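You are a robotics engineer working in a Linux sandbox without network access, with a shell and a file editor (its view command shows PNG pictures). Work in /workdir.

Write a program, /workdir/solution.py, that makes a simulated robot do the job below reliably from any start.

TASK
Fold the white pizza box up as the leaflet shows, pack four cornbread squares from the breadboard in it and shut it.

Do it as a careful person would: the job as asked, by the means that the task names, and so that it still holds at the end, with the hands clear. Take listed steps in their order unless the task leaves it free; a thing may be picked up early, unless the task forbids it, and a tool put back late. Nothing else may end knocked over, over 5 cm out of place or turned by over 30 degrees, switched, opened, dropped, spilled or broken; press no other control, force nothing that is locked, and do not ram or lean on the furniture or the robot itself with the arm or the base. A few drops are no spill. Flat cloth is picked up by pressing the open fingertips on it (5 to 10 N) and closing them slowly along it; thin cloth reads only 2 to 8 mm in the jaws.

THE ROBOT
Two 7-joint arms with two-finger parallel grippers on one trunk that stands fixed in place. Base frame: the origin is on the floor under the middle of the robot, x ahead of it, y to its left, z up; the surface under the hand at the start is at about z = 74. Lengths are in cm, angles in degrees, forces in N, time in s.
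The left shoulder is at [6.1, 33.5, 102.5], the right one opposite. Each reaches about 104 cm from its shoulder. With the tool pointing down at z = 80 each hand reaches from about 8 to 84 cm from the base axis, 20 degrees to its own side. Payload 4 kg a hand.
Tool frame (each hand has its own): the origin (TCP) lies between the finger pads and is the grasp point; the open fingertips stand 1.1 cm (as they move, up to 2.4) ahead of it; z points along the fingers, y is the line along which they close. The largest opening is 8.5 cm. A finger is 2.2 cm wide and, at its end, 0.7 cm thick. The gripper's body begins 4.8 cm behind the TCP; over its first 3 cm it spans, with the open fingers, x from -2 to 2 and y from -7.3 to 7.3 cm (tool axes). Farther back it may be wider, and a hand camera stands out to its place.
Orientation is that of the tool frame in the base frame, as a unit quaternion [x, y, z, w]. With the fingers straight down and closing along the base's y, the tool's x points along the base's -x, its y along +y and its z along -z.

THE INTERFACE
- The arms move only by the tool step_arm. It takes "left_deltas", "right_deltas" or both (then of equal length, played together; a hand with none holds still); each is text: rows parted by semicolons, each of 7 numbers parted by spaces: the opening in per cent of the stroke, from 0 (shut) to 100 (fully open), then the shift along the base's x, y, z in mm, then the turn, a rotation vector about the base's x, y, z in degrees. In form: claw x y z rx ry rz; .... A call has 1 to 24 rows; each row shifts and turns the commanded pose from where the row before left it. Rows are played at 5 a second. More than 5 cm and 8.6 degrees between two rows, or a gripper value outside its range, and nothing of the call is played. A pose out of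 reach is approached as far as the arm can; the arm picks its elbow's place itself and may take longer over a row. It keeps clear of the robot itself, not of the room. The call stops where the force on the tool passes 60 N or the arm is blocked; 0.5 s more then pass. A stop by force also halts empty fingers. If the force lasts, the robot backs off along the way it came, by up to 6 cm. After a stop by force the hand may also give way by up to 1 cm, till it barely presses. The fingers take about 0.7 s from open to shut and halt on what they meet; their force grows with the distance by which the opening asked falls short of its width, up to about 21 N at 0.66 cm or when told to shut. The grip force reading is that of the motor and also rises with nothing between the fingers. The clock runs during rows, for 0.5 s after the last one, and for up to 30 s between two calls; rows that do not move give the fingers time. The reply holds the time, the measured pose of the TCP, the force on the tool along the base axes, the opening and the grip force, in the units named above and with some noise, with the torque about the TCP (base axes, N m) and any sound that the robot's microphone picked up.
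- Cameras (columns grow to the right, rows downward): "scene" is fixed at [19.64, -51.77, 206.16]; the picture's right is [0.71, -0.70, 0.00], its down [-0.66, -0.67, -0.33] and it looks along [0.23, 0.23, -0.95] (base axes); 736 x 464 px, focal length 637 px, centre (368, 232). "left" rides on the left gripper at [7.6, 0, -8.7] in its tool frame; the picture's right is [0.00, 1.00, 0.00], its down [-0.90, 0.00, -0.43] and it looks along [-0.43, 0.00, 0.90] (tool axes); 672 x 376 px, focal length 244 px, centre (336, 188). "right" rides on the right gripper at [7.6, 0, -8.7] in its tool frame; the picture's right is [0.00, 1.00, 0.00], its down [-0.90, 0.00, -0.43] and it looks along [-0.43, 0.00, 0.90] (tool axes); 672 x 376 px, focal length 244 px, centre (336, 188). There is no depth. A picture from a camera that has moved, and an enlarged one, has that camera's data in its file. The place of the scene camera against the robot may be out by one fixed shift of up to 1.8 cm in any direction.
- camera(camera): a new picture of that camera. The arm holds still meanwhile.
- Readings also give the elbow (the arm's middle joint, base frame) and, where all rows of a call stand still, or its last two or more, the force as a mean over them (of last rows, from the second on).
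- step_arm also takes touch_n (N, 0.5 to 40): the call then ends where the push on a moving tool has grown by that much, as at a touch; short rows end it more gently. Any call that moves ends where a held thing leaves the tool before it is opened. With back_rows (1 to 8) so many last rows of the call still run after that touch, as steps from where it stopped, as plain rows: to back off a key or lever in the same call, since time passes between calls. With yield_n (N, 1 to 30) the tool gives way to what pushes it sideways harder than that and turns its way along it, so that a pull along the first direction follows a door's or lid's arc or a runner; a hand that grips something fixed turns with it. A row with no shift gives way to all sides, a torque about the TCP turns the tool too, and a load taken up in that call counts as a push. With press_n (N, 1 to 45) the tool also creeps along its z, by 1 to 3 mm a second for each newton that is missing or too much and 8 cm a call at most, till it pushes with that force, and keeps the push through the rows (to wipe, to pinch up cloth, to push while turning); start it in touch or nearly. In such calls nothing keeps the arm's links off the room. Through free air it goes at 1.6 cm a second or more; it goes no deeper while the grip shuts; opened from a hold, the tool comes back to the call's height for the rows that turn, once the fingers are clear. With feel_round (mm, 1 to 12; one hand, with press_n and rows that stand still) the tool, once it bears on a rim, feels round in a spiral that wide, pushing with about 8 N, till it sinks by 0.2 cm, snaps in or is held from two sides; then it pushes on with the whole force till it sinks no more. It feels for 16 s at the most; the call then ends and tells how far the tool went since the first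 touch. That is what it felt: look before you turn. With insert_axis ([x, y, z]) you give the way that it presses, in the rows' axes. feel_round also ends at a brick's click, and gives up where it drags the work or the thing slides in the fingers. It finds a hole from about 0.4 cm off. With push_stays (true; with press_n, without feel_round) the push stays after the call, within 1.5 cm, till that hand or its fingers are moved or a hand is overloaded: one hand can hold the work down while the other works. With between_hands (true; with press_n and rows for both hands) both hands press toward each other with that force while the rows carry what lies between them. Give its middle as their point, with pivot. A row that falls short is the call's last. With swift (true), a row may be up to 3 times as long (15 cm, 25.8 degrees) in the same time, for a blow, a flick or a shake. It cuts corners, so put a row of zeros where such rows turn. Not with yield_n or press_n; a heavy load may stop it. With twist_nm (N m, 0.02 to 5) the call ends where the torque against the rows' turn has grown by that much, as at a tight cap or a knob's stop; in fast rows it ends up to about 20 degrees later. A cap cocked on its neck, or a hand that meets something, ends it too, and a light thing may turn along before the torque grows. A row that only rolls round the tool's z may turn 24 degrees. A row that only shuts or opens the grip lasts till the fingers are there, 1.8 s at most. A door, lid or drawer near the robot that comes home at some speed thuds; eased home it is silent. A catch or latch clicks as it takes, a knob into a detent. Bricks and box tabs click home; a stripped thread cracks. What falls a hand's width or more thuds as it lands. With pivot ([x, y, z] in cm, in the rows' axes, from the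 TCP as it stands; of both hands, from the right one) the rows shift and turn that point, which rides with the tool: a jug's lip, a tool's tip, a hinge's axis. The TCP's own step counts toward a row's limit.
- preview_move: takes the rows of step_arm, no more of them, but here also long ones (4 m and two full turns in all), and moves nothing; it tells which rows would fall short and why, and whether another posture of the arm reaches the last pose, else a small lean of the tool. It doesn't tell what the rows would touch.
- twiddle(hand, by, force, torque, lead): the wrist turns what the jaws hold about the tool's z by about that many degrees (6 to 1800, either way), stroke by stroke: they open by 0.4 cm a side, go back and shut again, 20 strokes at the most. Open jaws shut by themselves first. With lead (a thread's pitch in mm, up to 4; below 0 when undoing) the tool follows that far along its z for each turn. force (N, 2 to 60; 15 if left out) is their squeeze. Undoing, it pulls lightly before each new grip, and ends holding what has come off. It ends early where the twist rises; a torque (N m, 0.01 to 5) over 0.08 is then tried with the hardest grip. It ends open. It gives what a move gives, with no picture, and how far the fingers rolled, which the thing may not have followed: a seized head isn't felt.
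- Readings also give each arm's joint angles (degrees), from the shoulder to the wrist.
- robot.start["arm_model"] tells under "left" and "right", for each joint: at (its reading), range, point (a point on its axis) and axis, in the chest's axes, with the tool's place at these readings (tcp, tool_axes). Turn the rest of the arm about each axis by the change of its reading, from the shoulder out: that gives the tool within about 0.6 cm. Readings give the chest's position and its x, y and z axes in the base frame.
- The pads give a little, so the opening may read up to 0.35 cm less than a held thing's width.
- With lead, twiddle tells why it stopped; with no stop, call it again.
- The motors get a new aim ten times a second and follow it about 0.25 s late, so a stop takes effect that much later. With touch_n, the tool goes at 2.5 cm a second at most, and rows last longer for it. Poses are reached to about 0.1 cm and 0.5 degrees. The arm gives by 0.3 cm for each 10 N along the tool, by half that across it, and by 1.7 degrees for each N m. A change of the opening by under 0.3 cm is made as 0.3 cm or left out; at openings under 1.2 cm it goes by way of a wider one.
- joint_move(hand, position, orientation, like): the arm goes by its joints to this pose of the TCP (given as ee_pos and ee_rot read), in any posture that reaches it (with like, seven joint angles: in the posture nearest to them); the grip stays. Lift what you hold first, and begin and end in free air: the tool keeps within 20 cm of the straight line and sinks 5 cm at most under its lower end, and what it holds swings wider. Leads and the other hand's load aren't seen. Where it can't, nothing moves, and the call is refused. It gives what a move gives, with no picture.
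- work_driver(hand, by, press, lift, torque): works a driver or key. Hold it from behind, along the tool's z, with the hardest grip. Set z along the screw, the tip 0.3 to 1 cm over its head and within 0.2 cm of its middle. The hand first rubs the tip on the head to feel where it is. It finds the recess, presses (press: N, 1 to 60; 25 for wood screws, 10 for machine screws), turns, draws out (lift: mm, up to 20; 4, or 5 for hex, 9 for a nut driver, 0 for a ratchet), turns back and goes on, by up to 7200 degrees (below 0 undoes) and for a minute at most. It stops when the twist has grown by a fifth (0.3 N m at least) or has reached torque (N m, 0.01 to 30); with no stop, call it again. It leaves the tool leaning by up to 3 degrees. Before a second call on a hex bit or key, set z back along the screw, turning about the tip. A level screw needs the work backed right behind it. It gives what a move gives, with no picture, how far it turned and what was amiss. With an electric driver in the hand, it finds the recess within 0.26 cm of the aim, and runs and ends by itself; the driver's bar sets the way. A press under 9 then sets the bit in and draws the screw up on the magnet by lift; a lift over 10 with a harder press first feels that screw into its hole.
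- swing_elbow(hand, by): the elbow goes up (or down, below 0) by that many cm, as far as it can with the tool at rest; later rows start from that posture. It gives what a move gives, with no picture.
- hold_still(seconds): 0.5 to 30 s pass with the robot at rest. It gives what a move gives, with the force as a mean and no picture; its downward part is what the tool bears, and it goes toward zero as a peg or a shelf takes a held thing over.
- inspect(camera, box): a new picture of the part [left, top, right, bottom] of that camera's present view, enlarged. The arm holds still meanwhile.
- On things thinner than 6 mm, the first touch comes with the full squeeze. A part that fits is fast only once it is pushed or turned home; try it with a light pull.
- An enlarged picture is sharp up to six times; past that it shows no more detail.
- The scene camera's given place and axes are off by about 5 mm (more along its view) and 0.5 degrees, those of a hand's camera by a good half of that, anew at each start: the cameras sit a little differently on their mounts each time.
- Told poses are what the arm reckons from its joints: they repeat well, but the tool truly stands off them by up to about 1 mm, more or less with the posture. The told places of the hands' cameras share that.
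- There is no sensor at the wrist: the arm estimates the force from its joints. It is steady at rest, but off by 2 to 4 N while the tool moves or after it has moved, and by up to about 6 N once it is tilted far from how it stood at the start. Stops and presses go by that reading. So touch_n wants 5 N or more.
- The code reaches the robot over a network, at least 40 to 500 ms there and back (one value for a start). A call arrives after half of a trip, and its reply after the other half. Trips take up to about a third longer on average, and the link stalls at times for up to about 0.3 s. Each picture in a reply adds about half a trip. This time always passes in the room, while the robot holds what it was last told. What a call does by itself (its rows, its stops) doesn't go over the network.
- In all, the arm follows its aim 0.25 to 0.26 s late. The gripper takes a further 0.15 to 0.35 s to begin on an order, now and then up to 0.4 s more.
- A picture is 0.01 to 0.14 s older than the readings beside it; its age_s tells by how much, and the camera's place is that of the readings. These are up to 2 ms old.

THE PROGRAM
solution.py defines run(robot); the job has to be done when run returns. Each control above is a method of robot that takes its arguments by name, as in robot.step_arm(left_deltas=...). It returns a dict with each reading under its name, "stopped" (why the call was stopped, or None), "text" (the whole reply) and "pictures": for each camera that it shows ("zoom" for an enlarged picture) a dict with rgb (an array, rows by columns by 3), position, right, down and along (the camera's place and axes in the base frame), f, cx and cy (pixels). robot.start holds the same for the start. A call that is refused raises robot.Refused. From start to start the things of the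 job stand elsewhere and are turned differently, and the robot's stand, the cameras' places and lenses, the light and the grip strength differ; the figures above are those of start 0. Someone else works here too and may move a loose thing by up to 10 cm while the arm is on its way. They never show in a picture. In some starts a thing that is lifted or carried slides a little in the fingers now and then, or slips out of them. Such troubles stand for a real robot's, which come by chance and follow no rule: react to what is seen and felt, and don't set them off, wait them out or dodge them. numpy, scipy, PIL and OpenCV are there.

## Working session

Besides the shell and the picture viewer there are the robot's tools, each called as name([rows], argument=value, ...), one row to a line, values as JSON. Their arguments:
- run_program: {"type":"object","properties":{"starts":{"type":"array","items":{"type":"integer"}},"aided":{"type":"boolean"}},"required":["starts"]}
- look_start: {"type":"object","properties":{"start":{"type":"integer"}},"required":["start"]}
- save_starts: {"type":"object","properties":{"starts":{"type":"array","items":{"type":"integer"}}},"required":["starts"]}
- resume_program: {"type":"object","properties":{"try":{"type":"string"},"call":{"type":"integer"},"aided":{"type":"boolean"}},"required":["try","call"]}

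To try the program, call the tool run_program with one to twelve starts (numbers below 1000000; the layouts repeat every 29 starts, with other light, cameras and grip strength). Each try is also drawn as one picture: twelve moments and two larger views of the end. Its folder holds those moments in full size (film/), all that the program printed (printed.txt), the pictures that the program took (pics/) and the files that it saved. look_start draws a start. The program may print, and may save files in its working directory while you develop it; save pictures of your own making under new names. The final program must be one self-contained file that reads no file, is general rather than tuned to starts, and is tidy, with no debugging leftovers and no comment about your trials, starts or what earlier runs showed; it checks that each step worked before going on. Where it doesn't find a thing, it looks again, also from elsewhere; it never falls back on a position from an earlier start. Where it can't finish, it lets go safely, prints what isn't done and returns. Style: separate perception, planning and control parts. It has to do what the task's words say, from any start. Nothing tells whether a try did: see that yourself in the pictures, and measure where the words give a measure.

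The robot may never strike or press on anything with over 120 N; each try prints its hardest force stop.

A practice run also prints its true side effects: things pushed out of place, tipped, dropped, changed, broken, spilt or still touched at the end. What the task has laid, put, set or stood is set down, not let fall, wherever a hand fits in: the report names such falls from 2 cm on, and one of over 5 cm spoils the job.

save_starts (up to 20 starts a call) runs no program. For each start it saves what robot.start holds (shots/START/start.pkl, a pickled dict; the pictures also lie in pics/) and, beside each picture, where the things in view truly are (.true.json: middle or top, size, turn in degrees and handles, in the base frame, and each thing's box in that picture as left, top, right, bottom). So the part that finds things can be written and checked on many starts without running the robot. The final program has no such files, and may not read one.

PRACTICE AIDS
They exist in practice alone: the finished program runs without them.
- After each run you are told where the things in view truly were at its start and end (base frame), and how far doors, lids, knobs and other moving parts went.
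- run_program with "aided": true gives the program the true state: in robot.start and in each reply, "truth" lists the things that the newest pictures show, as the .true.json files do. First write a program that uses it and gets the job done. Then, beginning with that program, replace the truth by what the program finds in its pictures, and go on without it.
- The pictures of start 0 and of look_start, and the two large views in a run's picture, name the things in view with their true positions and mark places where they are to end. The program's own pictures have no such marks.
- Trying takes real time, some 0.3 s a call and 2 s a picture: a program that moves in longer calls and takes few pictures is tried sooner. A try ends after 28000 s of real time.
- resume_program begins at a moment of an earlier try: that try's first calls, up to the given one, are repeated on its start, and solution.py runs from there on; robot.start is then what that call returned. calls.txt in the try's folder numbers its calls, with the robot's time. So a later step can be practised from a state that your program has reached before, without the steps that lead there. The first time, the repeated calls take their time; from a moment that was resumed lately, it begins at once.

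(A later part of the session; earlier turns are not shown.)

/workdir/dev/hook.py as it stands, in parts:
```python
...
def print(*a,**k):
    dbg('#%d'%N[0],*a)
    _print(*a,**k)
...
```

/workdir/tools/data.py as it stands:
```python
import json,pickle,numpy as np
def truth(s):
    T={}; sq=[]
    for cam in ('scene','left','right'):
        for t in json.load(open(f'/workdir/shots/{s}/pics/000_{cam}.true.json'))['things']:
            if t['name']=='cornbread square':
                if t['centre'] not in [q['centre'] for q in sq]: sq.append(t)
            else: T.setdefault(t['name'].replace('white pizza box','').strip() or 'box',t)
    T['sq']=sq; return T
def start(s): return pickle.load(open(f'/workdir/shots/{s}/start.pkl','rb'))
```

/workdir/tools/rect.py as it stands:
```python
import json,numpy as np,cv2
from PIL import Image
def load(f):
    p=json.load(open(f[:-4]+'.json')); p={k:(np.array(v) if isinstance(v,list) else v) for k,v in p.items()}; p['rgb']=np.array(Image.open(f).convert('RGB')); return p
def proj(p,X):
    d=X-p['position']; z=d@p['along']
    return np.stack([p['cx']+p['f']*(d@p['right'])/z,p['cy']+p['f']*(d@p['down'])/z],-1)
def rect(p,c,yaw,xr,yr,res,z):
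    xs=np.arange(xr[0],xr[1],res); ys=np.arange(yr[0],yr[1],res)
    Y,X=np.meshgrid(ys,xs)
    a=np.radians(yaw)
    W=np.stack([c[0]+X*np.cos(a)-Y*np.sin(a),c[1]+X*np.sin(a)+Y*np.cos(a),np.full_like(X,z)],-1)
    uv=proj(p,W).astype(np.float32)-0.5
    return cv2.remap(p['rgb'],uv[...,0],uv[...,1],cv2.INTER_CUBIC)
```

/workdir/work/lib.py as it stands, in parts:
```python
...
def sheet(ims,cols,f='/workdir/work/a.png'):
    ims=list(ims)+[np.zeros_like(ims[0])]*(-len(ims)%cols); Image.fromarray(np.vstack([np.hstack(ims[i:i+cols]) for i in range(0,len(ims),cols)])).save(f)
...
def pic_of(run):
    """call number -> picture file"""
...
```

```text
truly, at the end (base frame, cm): white pizza box middle [47.5, -14.2, 74.1], turned -170.0 degrees; cornbread square middle [51.5, -17.1, 75.8], turned -170.0 degrees; white pizza box inside top [47.6, -14.3, 74.3], turned -170.0 degrees; cornbread square middle [44.7, -18.1, 75.8], turned -170.0 degrees; cornbread square middle [50.4, -10.6, 75.8], turned -171.0 degrees; cornbread square middle [43.7, -11.8, 75.8], turned -171.0 degrees; napkin middle [55.7, 27.2, 75.8], its own corners [[59.8, 29.4, 74.1], [65.3, 23.4, 74.1], [57.2, 18.4, 74.1], [44.6, 36.0, 74.1]], 29% lying open; white pizza box wall top middle [46.1, -5.4, 79.1], turned to 85.9 degrees (shut 90.0, open 0.0); white pizza box right back ear middle [43.2, -23.9, 76.6], turned to 89.4 degrees (shut 90.0, open 0.0); breadboard middle [58.4, 7.1, 74.5], turned -80.0 degrees; white pizza box front wall middle [46.0, -5.1, 76.6], turned to 89.4 degrees (shut 90.0, open 0.0); white pizza box right front ear middle [40.4, -6.4, 76.6], turned to 89.6 degrees (shut 90.0, open 0.0); white pizza box inner wall middle [46.1, -5.8, 76.7], turned to 93.3 degrees (shut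 90.0, open 0.0); white pizza box back wall middle [49.1, -23.3, 76.6], turned to 87.5 degrees (shut 90.0, open 0.0); green t-shirt middle [57.2, -75.9, 77.0], its own corners (two of the hem, then the upper outer ends) [[58.3, -79.1, 74.9], [59.0, -76.5, 74.1], [65.8, -70.1, 74.1], [47.2, -78.6, 74.2]], the middle of its top edge [55.5, -71.5, 74.2], 21% lying open; white pizza box left back ear middle [54.8, -21.9, 76.6], turned to 89.5 degrees (shut 90.0, open 0.0)
truly, parts that move: white pizza box right back ear turns from 90 (shut) to 0 (open) degrees: -0 at the start, -26.7 to 142.2 on the way, 89.4 at the end; white pizza box right side turns from 90 (shut) to 0 (open) degrees: -0 at the start, -0 to 145.8 on the way, 89.4 at the end; white pizza box back wall turns from 90 (shut) to 0 (open) degrees: -0.1 at the start, -0.3 to 90.5 on the way, 87.5 at the end; white pizza box right lid wing turns from 90 (shut) to 0 (open) degrees: 0 at the start, 0 to 157.5 on the way, 92.6 at the end; white pizza box right front ear turns from 90 (shut) to 0 (open) degrees: -0 at the start, -26.8 to 141.2 on the way, 89.6 at the end; white pizza box lid turns from 90 (shut) to 0 (open) degrees: 0.1 at the start, -0.2 to 93.5 on the way, 93.5 at the end; white pizza box front wall turns from 90 (shut) to 0 (open) degrees: -0 at the start, -0.1 to 90.6 on the way, 89.4 at the end; white pizza box wall top turns from 90 (shut) to 0 (open) degrees: -0 at the start, -0 to 87.5 on the way, 85.9 at the end
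Trying again, because the square slipped out.
END t=1185 calls=522 real=1612

start 74: the program ran to its end; ended at 1065 s after 488 calls; force stops 0; side effects: none; picture: runs/060_start74/film.png
truly, at the start (base frame, cm): white pizza box middle [51.3, -27.5, 74.1], turned -163.0 degrees; cornbread square middle [54.2, 14.8, 76.5], turned 143.0 degrees; white pizza box inside top [51.3, -27.7, 74.3], turned -163.0 degrees; cornbread square middle [49.0, 7.2, 76.5], turned 149.0 degrees; cornbread square middle [60.8, 10.3, 76.5], turned 148.0 degrees; cornbread square middle [55.6, 2.7, 76.5], turned 145.0 degrees; white pizza box back wall middle [54.7, -38.6, 74.2], turned to 0.3 degrees (shut 90.0, open 0.0); white pizza box right back ear middle [44.1, -41.8, 74.2], turned to 0.0 degrees (shut 90.0, open 0.0); white pizza box right side middle [40.6, -30.8, 74.1], turned to 0.0 degrees (shut 90.0, open 0.0); breadboard middle [54.9, 8.7, 74.5], turned 146.0 degrees; white pizza box left back ear middle [65.3, -35.3, 74.2], turned to 0.1 degrees (shut 90.0, open 0.0); white pizza box left side middle [61.9, -24.2, 74.1], turned to 0.0 degrees (shut 90.0, open 0.0); white pizza box lid middle [58.0, -49.2, 74.3], turned to 0.8 degrees (shut 90.0, open 0.0); white pizza box right lid wing middle [48.4, -52.5, 74.3], turned to -0.0 degrees (shut 90.0, open 0.0); white pizza box front wall middle [47.8, -16.4, 74.2], turned to 0.0 degrees (shut 90.0, open 0.0); white pizza box right front ear middle [37.2, -19.6, 74.1], turned to -0.0 degrees (shut 90.0, open 0.0)
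truly, at the end (base frame, cm): white pizza box middle [41.5, -12.0, 74.1], turned -161.0 degrees; cornbread square middle [45.8, -14.2, 75.8], turned 19.0 degrees; white pizza box inside top [41.5, -12.1, 74.3], turned -161.0 degrees; cornbread square middle [39.3, -16.3, 75.8], turned 19.0 degrees; cornbread square middle [43.7, -8.0, 75.8], turned 19.0 degrees; cornbread square middle [37.2, -10.4, 75.8], turned -160.0 degrees; napkin middle [55.7, 32.2, 75.8], its own corners [[59.8, 34.4, 74.1], [65.3, 28.4, 74.1], [57.2, 23.4, 74.1], [44.6, 41.0, 74.1]], 29% lying open; white pizza box wall top middle [38.6, -3.6, 79.1], turned to 84.8 degrees (shut 90.0, open 0.0); breadboard middle [54.9, 8.7, 74.5], turned 146.0 degrees; white pizza box front wall middle [38.4, -3.3, 76.6], turned to 89.4 degrees (shut 90.0, open 0.0); green t-shirt middle [54.1, -70.0, 76.9], its own corners (two of the hem, then the upper outer ends) [[58.3, -74.0, 74.8], [59.0, -71.5, 74.1], [53.0, -59.4, 74.4], [47.1, -73.8, 74.1]], the middle of its top edge [51.6, -65.5, 74.2], 24% lying open; white pizza box inner wall middle [38.7, -4.0, 76.7], turned to 94.4 degrees (shut 90.0, open 0.0); white pizza box lid flap middle [38.8, -4.4, 76.9], turned to 86.6 degrees (shut 90.0, open 0.0); white pizza box right back ear middle [38.8, -22.3, 76.6], turned to 89.4 degrees (shut 90.0, open 0.0); white pizza box right front ear middle [33.1, -5.5, 76.6], turned to 89.6 degrees (shut 90.0, open 0.0); white pizza box back wall middle [44.6, -20.7, 76.6], turned to 87.5 degrees (shut 90.0, open 0.0)
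truly, parts that move: white pizza box back wall turns from 90 (shut) to 0 (open) degrees: 0.3 at the start, -0.6 to 90.5 on the way, 87.5 at the end; white pizza box right back ear turns from 90 (shut) to 0 (open) degrees: 0 at the start, -27.2 to 142.3 on the way, 89.4 at the end; white pizza box right side turns from 90 (shut) to 0 (open) degrees: 0 at the start, 0 to 146 on the way, 89.3 at the end; white pizza box left back ear turns from 90 (shut) to 0 (open) degrees: 0.1 at the start, -14.7 to 142.2 on the way, 89.5 at the end; white pizza box left side turns from 90 (shut) to 0 (open) degrees: 0 at the start, 0 to 141.6 on the way, 89.3 at the end; white pizza box lid turns from 90 (shut) to 0 (open) degrees: 0.8 at the start, -0.2 to 93.1 on the way, 93.1 at the end; white pizza box right lid wing turns from 90 (shut) to 0 (open) degrees: -0 at the start, -0 to 158.2 on the way, 93 at the end; white pizza box front wall turns from 90 (shut) to 0 (open) degrees: 0 at the start, 0 to 90.6 on the way, 89.4 at the end
END t=1065 calls=488 real=1635

start 75: the program ran to its end; ended at 1201 s after 504 calls; force stops 0; side effects: none; picture: runs/060_start75/film.png
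truly, at the start (base frame, cm): white pizza box middle [60.9, -28.3, 74.2], turned 164.0 degrees; cornbread square middle [65.0, -3.8, 76.5], turned 85.0 degrees; white pizza box inside top [60.9, -28.5, 74.3], turned 164.0 degrees; cornbread square middle [56.9, 5.3, 76.5], turned 86.0 degrees; cornbread square middle [66.0, 4.1, 76.5], turned 80.0 degrees; cornbread square middle [55.9, -2.6, 76.5], turned 82.0 degrees; breadboard middle [61.0, 0.7, 74.5], turned 83.0 degrees; white pizza box right back ear middle [47.0, -36.3, 74.2], turned to -0.0 degrees (shut 90.0, open 0.0); white pizza box right front ear middle [53.5, -13.9, 74.2], turned to -0.0 degrees (shut 90.0, open 0.0); napkin middle [60.7, 22.2, 75.8], its own corners [[64.8, 24.4, 74.1], [70.3, 18.4, 74.1], [62.2, 13.4, 74.1], [49.6, 31.0, 74.1]], 29% lying open; white pizza box right side middle [50.2, -25.2, 74.2], turned to -0.0 degrees (shut 90.0, open 0.0); white pizza box right lid wing middle [44.8, -47.6, 74.1], turned to 0.0 degrees (shut 90.0, open 0.0); white pizza box back wall middle [57.7, -39.5, 74.2], turned to -0.1 degrees (shut 90.0, open 0.0); white pizza box inner wall middle [65.7, -11.8, 74.2], turned to 0.0 degrees (shut 90.0, open 0.0); white pizza box wall top middle [64.9, -14.5, 74.2], turned to -0.0 degrees (shut 90.0, open 0.0); white pizza box lid middle [54.6, -50.1, 74.1], turned to 0.1 degrees (shut 90.0, open 0.0)
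truly, at the end (base frame, cm): white pizza box middle [47.5, -20.4, 74.1], turned -180.0 degrees; cornbread square middle [50.9, -23.7, 75.8], turned -1.0 degrees; white pizza box inside top [47.5, -20.6, 74.3], turned -180.0 degrees; cornbread square middle [44.0, -23.6, 75.8], turned -1.0 degrees; cornbread square middle [50.9, -17.2, 75.8], turned -1.0 degrees; cornbread square middle [44.2, -17.1, 75.8], turned 0.0 degrees; white pizza box right back ear middle [41.5, -29.2, 76.6], turned to 89.4 degrees (shut 90.0, open 0.0); white pizza box back wall middle [47.5, -29.6, 76.6], turned to 87.5 degrees (shut 90.0, open 0.0); napkin middle [60.7, 22.2, 75.8], its own corners [[64.8, 24.4, 74.1], [70.3, 18.4, 74.1], [62.2, 13.4, 74.1], [49.6, 31.0, 74.1]], 29% lying open; white pizza box left back ear middle [53.4, -29.2, 76.6], turned to 89.5 degrees (shut 90.0, open 0.0); white pizza box lid middle [47.5, -21.1, 78.9], turned to 93.3 degrees (shut 90.0, open 0.0); white pizza box right lid wing middle [39.4, -20.8, 77.0], turned to 93.0 degrees (shut 90.0, open 0.0); white pizza box right side middle [38.8, -20.4, 76.6], turned to 89.4 degrees (shut 90.0, open 0.0); breadboard middle [61.0, 0.7, 74.5], turned 83.0 degrees; white pizza box wall top middle [47.5, -11.5, 79.1], turned to 84.2 degrees (shut 90.0, open 0.0); white pizza box left lid wing middle [55.5, -20.8, 77.0], turned to 93.5 degrees (shut 90.0, open 0.0)
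truly, parts that move: white pizza box right back ear turns from 90 (shut) to 0 (open) degrees: -0 at the start, -21.9 to 141.6 on the way, 89.4 at the end; white pizza box right front ear turns from 90 (shut) to 0 (open) degrees: -0 at the start, -22 to 141 on the way, 89.6 at the end; white pizza box right side turns from 90 (shut) to 0 (open) degrees: -0 at the start, -0 to 144 on the way, 89.4 at the end; white pizza box right lid wing turns from 90 (shut) to 0 (open) degrees: 0 at the start, 0 to 157.9 on the way, 93 at the end; white pizza box back wall turns from 90 (shut) to 0 (open) degrees: -0.1 at the start, -0.6 to 90.5 on the way, 87.5 at the end; white pizza box inner wall turns from 90 (shut) to 0 (open) degrees: 0 at the start, 0 to 123.1 on the way, 94.9 at the end; white pizza box wall top turns from 90 (shut) to 0 (open) degrees: -0 at the start, -0 to 85.9 on the way, 84.2 at the end; white pizza box lid turns from 90 (shut) to 0 (open) degrees: 0.1 at the start, -0.3 to 93.3 on the way, 93.3 at the end
Trying again, because the square is no longer where it was.
END t=1201 calls=504 real=1696

start 76: the program ran to its end; ended at 1146 s after 493 calls; force stops 0; side effects: none; picture: runs/060_start76/film.png
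truly, at the start (base frame, cm): white pizza box middle [63.9, -18.5, 74.2], turned -158.0 degrees; cornbread square middle [74.7, 18.6, 76.5], turned -77.0 degrees; white pizza box inside top [64.0, -18.7, 74.3], turned -158.0 degrees; cornbread square middle [76.6, 10.8, 76.5], turned -73.0 degrees; cornbread square middle [67.6, 8.7, 76.5], turned -79.0 degrees; cornbread square middle [65.8, 16.4, 76.5], turned -74.0 degrees; white pizza box right front ear middle [49.2, -11.8, 74.2], turned to -0.0 degrees (shut 90.0, open 0.0); white pizza box right side middle [53.6, -22.7, 74.2], turned to -0.0 degrees (shut 90.0, open 0.0); white pizza box front wall middle [59.6, -7.8, 74.2], turned to -0.0 degrees (shut 90.0, open 0.0); white pizza box wall top middle [58.5, -5.2, 74.2], turned to -0.0 degrees (shut 90.0, open 0.0); white pizza box inner wall middle [57.5, -2.6, 74.2], turned to 0.0 degrees (shut 90.0, open 0.0); white pizza box right back ear middle [58.0, -33.4, 74.2], turned to -0.0 degrees (shut 90.0, open 0.0); white pizza box back wall middle [68.3, -29.3, 74.2], turned to -0.1 degrees (shut 90.0, open 0.0)
truly, at the end (base frame, cm): white pizza box middle [47.4, -18.8, 74.1], turned 179.0 degrees; cornbread square middle [50.8, -22.2, 75.8], turned 179.0 degrees; white pizza box inside top [47.4, -18.9, 74.3], turned 179.0 degrees; cornbread square middle [43.9, -22.2, 75.8], turned 179.0 degrees; cornbread square middle [50.9, -15.7, 75.8], turned 179.0 degrees; cornbread square middle [44.1, -15.5, 75.8], turned 179.0 degrees; white pizza box right back ear middle [41.4, -27.5, 76.6], turned to 89.6 degrees (shut 90.0, open 0.0); white pizza box back wall middle [47.3, -28.0, 76.6], turned to 87.5 degrees (shut 90.0, open 0.0); white pizza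 box left back ear middle [53.2, -27.6, 76.6], turned to 89.6 degrees (shut 90.0, open 0.0); white pizza box lid middle [47.4, -19.5, 78.9], turned to 93.3 degrees (shut 90.0, open 0.0); white pizza box right lid wing middle [39.3, -19.1, 77.0], turned to 93.3 degrees (shut 90.0, open 0.0); white pizza box right side middle [38.7, -18.7, 76.6], turned to 89.4 degrees (shut 90.0, open 0.0); white pizza box wall top middle [47.5, -9.9, 79.1], turned to 84.3 degrees (shut 90.0, open 0.0); napkin middle [65.7, 37.2, 75.8], its own corners [[69.8, 39.4, 74.1], [75.3, 33.4, 74.1], [67.2, 28.3, 74.1], [54.6, 46.0, 74.1]], 29% lying open; white pizza box front wall middle [47.5, -9.6, 76.6], turned to 89.4 degrees (shut 90.0, open 0.0); green t-shirt middle [67.2, -65.9, 77.0], its own corners (two of the hem, then the upper outer ends) [[68.3, -69.1, 74.9], [69.0, -66.5, 74.1], [75.8, -60.1, 74.1], [57.2, -68.6, 74.2]], the middle of its top edge [65.5, -61.5, 74.2], 21% lying open
truly, parts that move: white pizza box right front ear turns from 90 (shut) to 0 (open) degrees: -0 at the start, -24.6 to 141.4 on the way, 89.6 at the end; white pizza box right side turns from 90 (shut) to 0 (open) degrees: -0 at the start, -0 to 145 on the way, 89.4 at the end; white pizza box front wall turns from 90 (shut) to 0 (open) degrees: -0 at the start, -0 to 90.6 on the way, 89.4 at the end; white pizza box wall top turns from 90 (shut) to 0 (open) degrees: -0 at the start, -0 to 86 on the way, 84.3 at the end; white pizza box inner wall turns from 90 (shut) to 0 (open) degrees: 0 at the start, 0 to 124.3 on the way, 94.8 at the end; white pizza box right back ear turns from 90 (shut) to 0 (open) degrees: -0 at the start, -24.6 to 142.3 on the way, 89.6 at the end; white pizza box back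 wall turns from 90 (shut) to 0 (open) degrees: -0.1 at the start, -0.4 to 90.5 on the way, 87.5 at the end; white pizza box right lid wing turns from 90 (shut) to 0 (open) degrees: 0 at the start, 0 to 159 on the way, 93.3 at the end
Trying again, because the box seems to have been moved.
END t=1146 calls=493 real=1651

start 77: the program ran to its end; ended at 1092 s after 476 calls; force stops 0; side effects: none; picture: runs/060_start77/film.png
truly, at the start (base frame, cm): white pizza box middle [57.2, -20.5, 74.2], turned 105.0 degrees; cornbread square middle [64.5, 19.6, 76.5], turned -82.0 degrees; white pizza box inside top [57.1, -20.5, 74.3], turned 105.0 degrees; cornbread square middle [65.7, 11.7, 76.5], turned -78.0 degrees; cornbread square middle [56.6, 10.3, 76.5], turned -84.0 degrees; cornbread square middle [55.4, 18.2, 76.5], turned -79.0 degrees; breadboard middle [60.6, 14.9, 74.5], turned -81.0 degrees; napkin middle [55.7, 37.2, 75.8], its own corners [[59.8, 39.4, 74.1], [65.3, 33.4, 74.1], [57.2, 28.3, 74.1], [44.6, 46.0, 74.1]], 29% lying open; white pizza box right back ear middle [43.2, -12.8, 74.2], turned to -0.0 degrees (shut 90.0, open 0.0); white pizza box back wall middle [46.0, -23.5, 74.2], turned to -0.1 degrees (shut 90.0, open 0.0); white pizza box right side middle [54.3, -9.7, 74.2], turned to -0.0 degrees (shut 90.0, open 0.0); white pizza box right lid wing middle [32.3, -16.7, 74.1], turned to 0.0 degrees (shut 90.0, open 0.0); white pizza box lid middle [35.3, -26.4, 74.1], turned to 0.1 degrees (shut 90.0, open 0.0); white pizza box left back ear middle [48.9, -34.2, 74.2], turned to -0.0 degrees (shut 90.0, open 0.0); white pizza box right front ear middle [65.7, -6.7, 74.2], turned to -0.0 degrees (shut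 90.0, open 0.0); white pizza box left lid wing middle [37.6, -36.2, 74.1], turned to 0.0 degrees (shut 90.0, open 0.0)
truly, at the end (base frame, cm): white pizza box middle [41.3, -7.0, 74.1], turned -155.0 degrees; cornbread square middle [45.9, -8.7, 75.8], turned -156.0 degrees; white pizza box inside top [41.3, -7.1, 74.3], turned -155.0 degrees; cornbread square middle [39.6, -11.5, 75.8], turned -156.0 degrees; cornbread square middle [43.2, -2.8, 75.8], turned -155.0 degrees; cornbread square middle [36.9, -5.8, 75.8], turned -155.0 degrees; white pizza box wall top middle [37.6, 1.1, 79.1], turned to 84.5 degrees (shut 90.0, open 0.0); white pizza box front wall middle [37.4, 1.4, 76.6], turned to 89.4 degrees (shut 90.0, open 0.0); white pizza box inner wall middle [37.7, 0.7, 76.7], turned to 94.6 degrees (shut 90.0, open 0.0); green t-shirt middle [57.2, -65.9, 77.0], its own corners (two of the hem, then the upper outer ends) [[58.3, -69.1, 74.9], [59.0, -66.5, 74.1], [65.8, -60.1, 74.1], [47.2, -68.6, 74.2]], the middle of its top edge [55.5, -61.5, 74.2], 21% lying open; napkin middle [55.7, 37.2, 75.8], its own corners [[59.8, 39.4, 74.1], [65.3, 33.4, 74.1], [57.2, 28.3, 74.1], [44.6, 46.0, 74.1]], 29% lying open; breadboard middle [60.6, 14.9, 74.5], turned -81.0 degrees; white pizza box left side middle [49.2, -3.4, 76.6], turned to 89.3 degrees (shut 90.0, open 0.0); white pizza box left lid wing middle [48.8, -4.0, 77.0], turned to 93.7 degrees (shut 90.0, open 0.0); white pizza box lid middle [41.6, -7.6, 78.9], turned to 93.2 degrees (shut 90.0, open 0.0); white pizza box right back ear middle [39.6, -17.5, 76.6], turned to 89.4 degrees (shut 90.0, open 0.0)
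truly, parts that move: white pizza box right back ear turns from 90 (shut) to 0 (open) degrees: -0 at the start, -22.9 to 142.4 on the way, 89.4 at the end; white pizza box back wall turns from 90 (shut) to 0 (open) degrees: -0.1 at the start, -0.4 to 90.5 on the way, 87.5 at the end; white pizza box right side turns from 90 (shut) to 0 (open) degrees: -0 at the start, -0 to 144.4 on the way, 89.3 at the end; white pizza box right lid wing turns from 90 (shut) to 0 (open) degrees: 0 at the start, 0 to 160.8 on the way, 94.5 at the end; white pizza box lid turns from 90 (shut) to 0 (open) degrees: 0.1 at the start, -0.3 to 93.2 on the way, 93.2 at the end; white pizza box left back ear turns from 90 (shut) to 0 (open) degrees: -0 at the start, -20.4 to 141.7 on the way, 89.5 at the end; white pizza box right front ear turns from 90 (shut) to 0 (open) degrees: -0 at the start, -22.9 to 142 on the way, 89.6 at the end; white pizza box left lid wing turns from 90 (shut) to 0 (open) degrees: 0 at the start, 0 to 159.5 on the way, 93.7 at the end
END t=1092 calls=476 real=1524

start 78: the program ran to its end; ended at 1124 s after 486 calls; force stops 0; side effects: none; picture: runs/060_start78/film.png
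truly, at the start (base frame, cm): white pizza box middle [64.0, -26.1, 74.1], turned 180.0 degrees; cornbread square middle [69.6, 11.1, 76.5], turned 173.0 degrees; white pizza box inside top [64.0, -26.3, 74.3], turned 180.0 degrees; cornbread square middle [61.7, 12.4, 76.5], turned 168.0 degrees; cornbread square middle [68.1, 2.0, 76.5], turned 170.0 degrees; cornbread square middle [60.2, 3.3, 76.5], turned 174.0 degrees; white pizza box right back ear middle [52.9, -37.6, 74.1], turned to 0.0 degrees (shut 90.0, open 0.0); white pizza box right side middle [52.9, -26.1, 74.1], turned to 0.0 degrees (shut 90.0, open 0.0); white pizza box back wall middle [64.0, -37.7, 74.1], turned to -0.0 degrees (shut 90.0, open 0.0); white pizza box right lid wing middle [53.8, -49.1, 74.1], turned to 0.0 degrees (shut 90.0, open 0.0); white pizza box right front ear middle [53.0, -14.3, 74.1], turned to -0.0 degrees (shut 90.0, open 0.0); white pizza box lid middle [63.9, -48.8, 74.1], turned to 0.0 degrees (shut 90.0, open 0.0); white pizza box front wall middle [64.1, -14.5, 74.1], turned to -0.0 degrees (shut 90.0, open 0.0); breadboard middle [64.9, 7.2, 74.5], turned 171.0 degrees; napkin middle [60.7, 27.2, 75.8], its own corners [[64.8, 29.4, 74.1], [70.3, 23.4, 74.1], [62.2, 18.3, 74.1], [49.6, 36.0, 74.1]], 29% lying open; white pizza box wall top middle [64.1, -11.7, 74.1], turned to -0.0 degrees (shut 90.0, open 0.0)
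truly, at the end (base frame, cm): white pizza box middle [48.4, -15.2, 74.1], turned 180.0 degrees; cornbread square middle [51.8, -18.7, 75.8], turned 180.0 degrees; white pizza box inside top [48.4, -15.4, 74.3], turned 180.0 degrees; cornbread square middle [45.1, -18.7, 75.8], turned 180.0 degrees; cornbread square middle [51.9, -12.2, 75.8], turned 180.0 degrees; cornbread square middle [45.0, -12.1, 75.8], turned -180.0 degrees; napkin middle [60.7, 27.2, 75.8], its own corners [[64.8, 29.4, 74.1], [70.3, 23.4, 74.1], [62.2, 18.3, 74.1], [49.6, 36.0, 74.1]], 29% lying open; white pizza box right back ear middle [42.5, -24.0, 76.6], turned to 89.4 degrees (shut 90.0, open 0.0); white pizza box back wall middle [48.4, -24.5, 76.6], turned to 87.5 degrees (shut 90.0, open 0.0); white pizza box wall top middle [48.5, -6.3, 79.1], turned to 84.4 degrees (shut 90.0, open 0.0); white pizza box front wall middle [48.5, -6.0, 76.6], turned to 89.4 degrees (shut 90.0, open 0.0); white pizza box inner wall middle [48.5, -6.7, 76.7], turned to 94.7 degrees (shut 90.0, open 0.0); white pizza box left back ear middle [54.3, -24.1, 76.6], turned to 89.5 degrees (shut 90.0, open 0.0); white pizza box lid flap middle [48.5, -7.2, 76.9], turned to 86.6 degrees (shut 90.0, open 0.0); breadboard middle [64.9, 7.2, 74.5], turned 171.0 degrees; white pizza box lid middle [48.4, -15.9, 79.0], turned to 93.1 degrees (shut 90.0, open 0.0)
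truly, parts that move: white pizza box right back ear turns from 90 (shut) to 0 (open) degrees: 0 at the start, -20 to 142.4 on the way, 89.4 at the end; white pizza box right side turns from 90 (shut) to 0 (open) degrees: 0 at the start, 0 to 143.4 on the way, 89.3 at the end; white pizza box back wall turns from 90 (shut) to 0 (open) degrees: -0 at the start, -0.2 to 90.5 on the way, 87.5 at the end; white pizza box right lid wing turns from 90 (shut) to 0 (open) degrees: 0 at the start, 0 to 158.9 on the way, 93.3 at the end; white pizza box right front ear turns from 90 (shut) to 0 (open) degrees: -0 at the start, -20.1 to 141.7 on the way, 89.6 at the end; white pizza box lid turns from 90 (shut) to 0 (open) degrees: 0 at the start, -0.2 to 93.1 on the way, 93.1 at the end; white pizza box front wall turns from 90 (shut) to 0 (open) degrees: -0 at the start, -0 to 90.6 on the way, 89.4 at the end; white pizza box wall top turns from 90 (shut) to 0 (open) degrees: -0 at the start, -0 to 86.2 on the way, 84.4 at the end
END t=1124 calls=486 real=1603

start 79: the program ran to its end; ended at 1058 s after 491 calls; force stops 0; side effects: none; picture: runs/060_start79/film.png
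truly, at the start (base frame, cm): white pizza box middle [60.5, -21.9, 74.2], turned 114.0 degrees; cornbread square middle [68.3, 10.5, 76.5], turned 167.0 degrees; white pizza box inside top [60.4, -22.0, 74.3], turned 114.0 degrees; cornbread square middle [66.8, 1.5, 76.5], turned 173.0 degrees; cornbread square middle [76.2, 9.2, 76.5], turned 172.0 degrees; cornbread square middle [74.7, 0.1, 76.5], turned 169.0 degrees; napkin middle [60.7, 27.2, 75.8], its own corners [[64.8, 29.4, 74.1], [70.3, 23.4, 74.1], [62.2, 18.4, 74.1], [49.6, 36.0, 74.1]], 29% lying open; white pizza box back wall middle [49.9, -26.6, 74.2], turned to -0.1 degrees (shut 90.0, open 0.0); white pizza box lid middle [39.7, -31.1, 74.1], turned to 0.1 degrees (shut 90.0, open 0.0); white pizza box left back ear middle [54.4, -36.7, 74.2], turned to -0.0 degrees (shut 90.0, open 0.0); white pizza box right back ear middle [45.5, -16.4, 74.2], turned to -0.0 degrees (shut 90.0, open 0.0); white pizza box left lid wing middle [43.5, -40.4, 74.1], turned to 0.0 degrees (shut 90.0, open 0.0); white pizza box right lid wing middle [35.4, -21.9, 74.1], turned to 0.0 degrees (shut 90.0, open 0.0); white pizza box lid flap middle [30.0, -35.3, 74.2], turned to 0.0 degrees (shut 90.0, open 0.0); white pizza box left side middle [65.0, -32.1, 74.2], turned to -0.0 degrees (shut 90.0, open 0.0); white pizza box right side middle [56.1, -11.7, 74.2], turned to -0.0 degrees (shut 90.0, open 0.0)
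truly, at the end (base frame, cm): white pizza box middle [48.4, -15.5, 74.1], turned -180.0 degrees; cornbread square middle [51.9, -19.1, 75.8], turned 90.0 degrees; white pizza box inside top [48.4, -15.7, 74.3], turned -180.0 degrees; cornbread square middle [45.0, -19.2, 75.8], turned 90.0 degrees; cornbread square middle [51.7, -12.6, 75.8], turned -180.0 degrees; cornbread square middle [44.9, -12.5, 75.8], turned -180.0 degrees; napkin middle [60.7, 27.2, 75.8], its own corners [[64.8, 29.4, 74.1], [70.3, 23.4, 74.1], [62.2, 18.4, 74.1], [49.6, 36.0, 74.1]], 29% lying open; white pizza box right back ear middle [42.5, -24.4, 76.6], turned to 89.4 degrees (shut 90.0, open 0.0); white pizza box back wall middle [48.4, -24.8, 76.6], turned to 87.5 degrees (shut 90.0, open 0.0); white pizza box wall top middle [48.4, -6.7, 79.1], turned to 85.3 degrees (shut 90.0, open 0.0); white pizza box front wall middle [48.4, -6.3, 76.6], turned to 89.4 degrees (shut 90.0, open 0.0); white pizza box left back ear middle [54.3, -24.3, 76.6], turned to 89.5 degrees (shut 90.0, open 0.0); white pizza box inner wall middle [48.4, -7.0, 76.7], turned to 93.8 degrees (shut 90.0, open 0.0); white pizza box lid flap middle [48.4, -7.5, 76.7], turned to 86.2 degrees (shut 90.0, open 0.0); white pizza box lid middle [48.4, -16.2, 78.9], turned to 93.5 degrees (shut 90.0, open 0.0); white pizza box right lid wing middle [40.3, -15.9, 77.0], turned to 93.6 degrees (shut 90.0, open 0.0)
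truly, parts that move: white pizza box back wall turns from 90 (shut) to 0 (open) degrees: -0.1 at the start, -0.3 to 90.5 on the way, 87.5 at the end; white pizza box lid turns from 90 (shut) to 0 (open) degrees: 0.1 at the start, -0.3 to 93.5 on the way, 93.5 at the end; white pizza box left back ear turns from 90 (shut) to 0 (open) degrees: -0 at the start, -16.7 to 142 on the way, 89.5 at the end; white pizza box right back ear turns from 90 (shut) to 0 (open) degrees: -0 at the start, -25.2 to 142.1 on the way, 89.4 at the end; white pizza box left lid wing turns from 90 (shut) to 0 (open) degrees: 0 at the start, 0 to 159.1 on the way, 93.2 at the end; white pizza box right lid wing turns from 90 (shut) to 0 (open) degrees: 0 at the start, 0 to 159.8 on the way, 93.6 at the end; white pizza box lid flap turns from 90 (shut) to 0 (open) degrees: 0 at the start, 0 to 106.1 on the way, 86.2 at the end; white pizza box left side turns from 90 (shut) to 0 (open) degrees: -0 at the start, -0 to 142.1 on the way, 89.4 at the end
END t=1058 calls=491 real=1475
```

```bash
cd /workdir; python3 - <<'E'
from PIL import Image
import glob
for r in ('060_start74','050_start45'):
    print(sorted(glob.glob(f'/workdir/runs/{r}/film/*'))[:14])
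E
grep -n "SEEN\|PLACE\|FOLD" runs/060_start74/log.txt | cut -c1-90 | head -20; python3 - <<'E'
exec(open('/workdir/work/lib.py').read())
run='060_start74'; P=pic_of(run); ks=[k for k in sorted(P) if P[k].endswith('right.png')]
print(ks)
ims=[cv2.resize(load(P[k])['rgb'],None,fx=0.66,fy=0.66,interpolation=cv2.INTER_AREA) for k in ks[:9]]
sheet(ims,3)
E
```

```text
['/workdir/runs/060_start74/film/00_0s.png', '/workdir/runs/060_start74/film/01_52s.png', '/workdir/runs/060_start74/film/02_99s.png', '/workdir/runs/060_start74/film/03_206s.png', '/workdir/runs/060_start74/film/04_287s.png', '/workdir/runs/060_start74/film/05_413s.png', '/workdir/runs/060_start74/film/06_541s.png', '/workdir/runs/060_start74/film/07_611s.png', '/workdir/runs/060_start74/film/08_686s.png', '/workdir/runs/060_start74/film/09_823s.png', '/workdir/runs/060_start74/film/10_957s.png', '/workdir/runs/060_start74/film/11_1065s.png']
['/workdir/runs/050_start45/film/00_0s.png', '/workdir/runs/050_start45/film/01_54s.png', '/workdir/runs/050_start45/film/02_106s.png', '/workdir/runs/050_start45/film/03_225s.png', '/workdir/runs/050_start45/film/04_327s.png', '/workdir/runs/050_start45/film/05_459s.png', '/workdir/runs/050_start45/film/06_598s.png', '/workdir/runs/050_start45/film/07_680s.png', '/workdir/runs/050_start45/film/08_791s.png', '/workdir/runs/050_start45/film/09_941s.png', '/workdir/runs/050_start45/film/10_1073s.png', '/workdir/runs/050_start45/film/11_1183s.png']
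22:#16 SEEN t=45 (51.3 -27.5 197) 
24:   FOLD (('side', -1), 150, [-9.0, 0.0], [4.0, 1.0], 30)
59:#46 SEEN t=113 (51.1 -27.5 198) lbe=-1 lfe=-2 ls=86
61:   PLACE side_work (49.0 -25.0 180) lbe
80:#61 SEEN t=142 (49.0 -25.0 180) lbe=-1 lfe=-2 ls=86
82:   FOLD (('side', 1), 150, [9.0, -3.0], [-2.0, -5.0], 46)
117:#91 SEEN t=214 (49.0 -25.0 181) lbe=-1 lfe=-2 ls=86 rbe=-11 rfe=-12 rs=87
119:   PLACE wall_work (42.0 -22.0 180) lbe
137:#105 SEEN t=242 (42.1 -21.8 180) lbe=-1 lfe=-2 ls=86 rbe=-11 rfe=-12 rs=87
180:#142 SEEN t=324 (42.1 -21.8 180) lbe=83 lfe=-2 ls=87 rbe=83 rfe=-12 rs=88
221:#177 SEEN t=405 (42.2 -21.8 180) lbe=83 lfe=83 ls=87 rbe=83 rfe=83 rs=88
284:#234 SEEN t=535 (42.3 -21.7 180) fw=90 iw=95 lbe=83 lfe=90 ls=92 rbe=83 rfe=90 rs=91 w
286:   PLACE lid_work (41.0 -12.0 200) fw=
304:#248 SEEN t=562 (40.9 -11.9 200) fw=90 iw=95 lbe=83 lfe=90 ls=92 rbe=83 rfe=90 rs=92 w
306:   FOLD (('wing', 1), 159, [8.0, 24.0], [-5.0, 25.0], 38)
341:#278 SEEN t=633 (41.2 -11.7 199) fw=90 iw=95 lbe=83 lfe=90 ls=92 rbe=83 rfe=90 rlw=96 
343:   FOLD (('wing', -1), 159, [-8.0, 21.0], [3.0, 19.0], 38)
378:#308 SEEN t=704 (41.3 -11.7 199) fw=90 iw=95 lbe=83 lfe=90 llw=98 ls=92 rbe=83 rfe=90 
380:   FOLD ('flap', 84, [0.0, 31.0], [-0.0, 19.0], 30)
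414:#337 SEEN t=766 (41.5 -12.1 199) fw=90 iw=95 lbe=83 lf=55 lfe=90 llw=98 ls=92 rbe=83 r
[5, 7, 9, 43, 45, 49, 57, 59, 87, 89, 94, 102, 104, 138, 140, 145, 174, 176, 180, 230, 232, 237, 245, 247, 275, 277, 304, 306, 334, 336, 361, 363, 445, 447, 482, 484]
```

View /workdir/work/a.png

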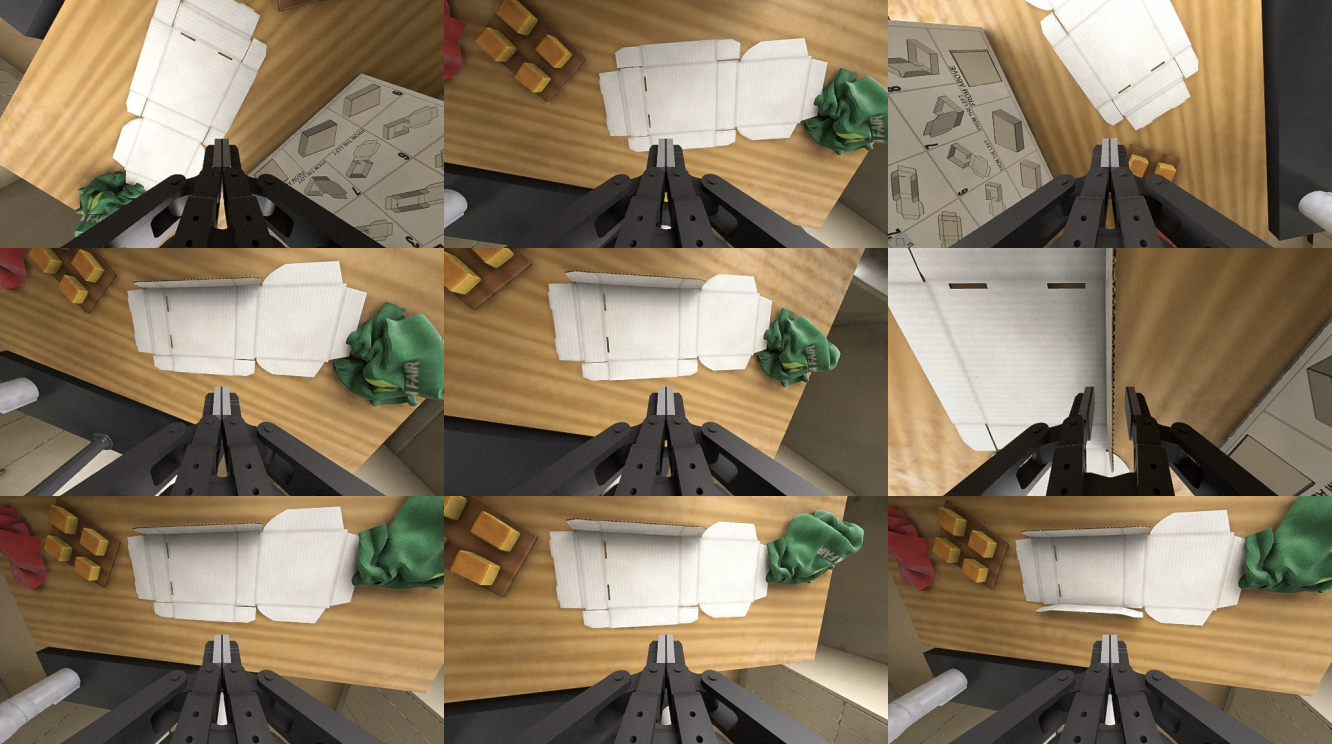

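```bash
cd /workdir && ls && wc -l src/*.py
```

```text
__pycache__
dev
log.txt
mk
mkdev
mkfinal
pics
runs
shots
solution.py
src
start0
tools
work
# notes
Leaflet: 2 sides up, 3 four ears in, 4 front wall up, 5 wall top over, 6 inner wall down (tabs in slots), 7 back wall+lid up, 8 wings+flap in, 9 shut (wings+flap inside).
Box frame: front=-y, right=+x, truth yaw = x axis. base +-8.65 x +-9.16, t=0.3; side to 13.6; ear hinge y=+-8.82; front wall to -14.08, top to -14.72, inner to -19.3 (tabs -19.6); back wall to 14.05; lid to 31.38; flap to 35.6; wing hinge 8.17 to 12.4
Gripper (Robotiq 2F85, tool frame, shut): pads z -1.5..2.3(2.4), x+-1.1, y+-0.7; finger backs to z=1.7,y+-1.25,x+-0.75; linkage (y+-2.9,z-2.2)->(y+-6.2,z-6.5), x+-1.7; body r 3.7 from z=-10; camera cube x 6.5..9.8,z -11.6..-8.4; block x -5.3..-3,z -12.2..-8.4; vision module x 4..9,y+-5,z-16..-13
step_arm gives no pictures. truth limited to ~16 things. dev: ./mk dev/lib0.py dev/eN.py -> solution.py ; tools/mont.py out cols scale files
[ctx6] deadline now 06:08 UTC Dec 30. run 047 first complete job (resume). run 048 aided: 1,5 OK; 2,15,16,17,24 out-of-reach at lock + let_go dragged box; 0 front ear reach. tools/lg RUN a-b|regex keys
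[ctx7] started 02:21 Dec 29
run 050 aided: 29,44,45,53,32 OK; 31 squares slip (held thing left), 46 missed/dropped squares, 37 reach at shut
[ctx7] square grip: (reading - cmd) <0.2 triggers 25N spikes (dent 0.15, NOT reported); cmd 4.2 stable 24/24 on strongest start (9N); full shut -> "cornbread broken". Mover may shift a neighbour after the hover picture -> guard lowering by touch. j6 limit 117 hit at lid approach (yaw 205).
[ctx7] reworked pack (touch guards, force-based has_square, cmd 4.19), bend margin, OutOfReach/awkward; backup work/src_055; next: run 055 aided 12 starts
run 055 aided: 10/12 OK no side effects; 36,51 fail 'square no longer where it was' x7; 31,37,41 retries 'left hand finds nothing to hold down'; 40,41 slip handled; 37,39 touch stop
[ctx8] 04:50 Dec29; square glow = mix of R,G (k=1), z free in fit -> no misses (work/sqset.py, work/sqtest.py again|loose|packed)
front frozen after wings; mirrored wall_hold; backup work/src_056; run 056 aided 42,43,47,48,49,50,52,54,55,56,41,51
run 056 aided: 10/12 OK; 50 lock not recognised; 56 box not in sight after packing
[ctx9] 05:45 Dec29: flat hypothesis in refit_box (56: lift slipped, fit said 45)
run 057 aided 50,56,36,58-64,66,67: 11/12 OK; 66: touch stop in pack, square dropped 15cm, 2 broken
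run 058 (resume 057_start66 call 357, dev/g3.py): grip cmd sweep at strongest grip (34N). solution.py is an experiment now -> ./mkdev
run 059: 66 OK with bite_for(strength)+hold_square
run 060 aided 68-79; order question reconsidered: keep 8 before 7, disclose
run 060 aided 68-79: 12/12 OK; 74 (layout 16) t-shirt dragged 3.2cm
  172 src/a_geom.py
  339 src/b_see.py
  567 src/c_plan.py
  251 src/d_ctrl.py
  401 src/e_job.py
 1730 total
```

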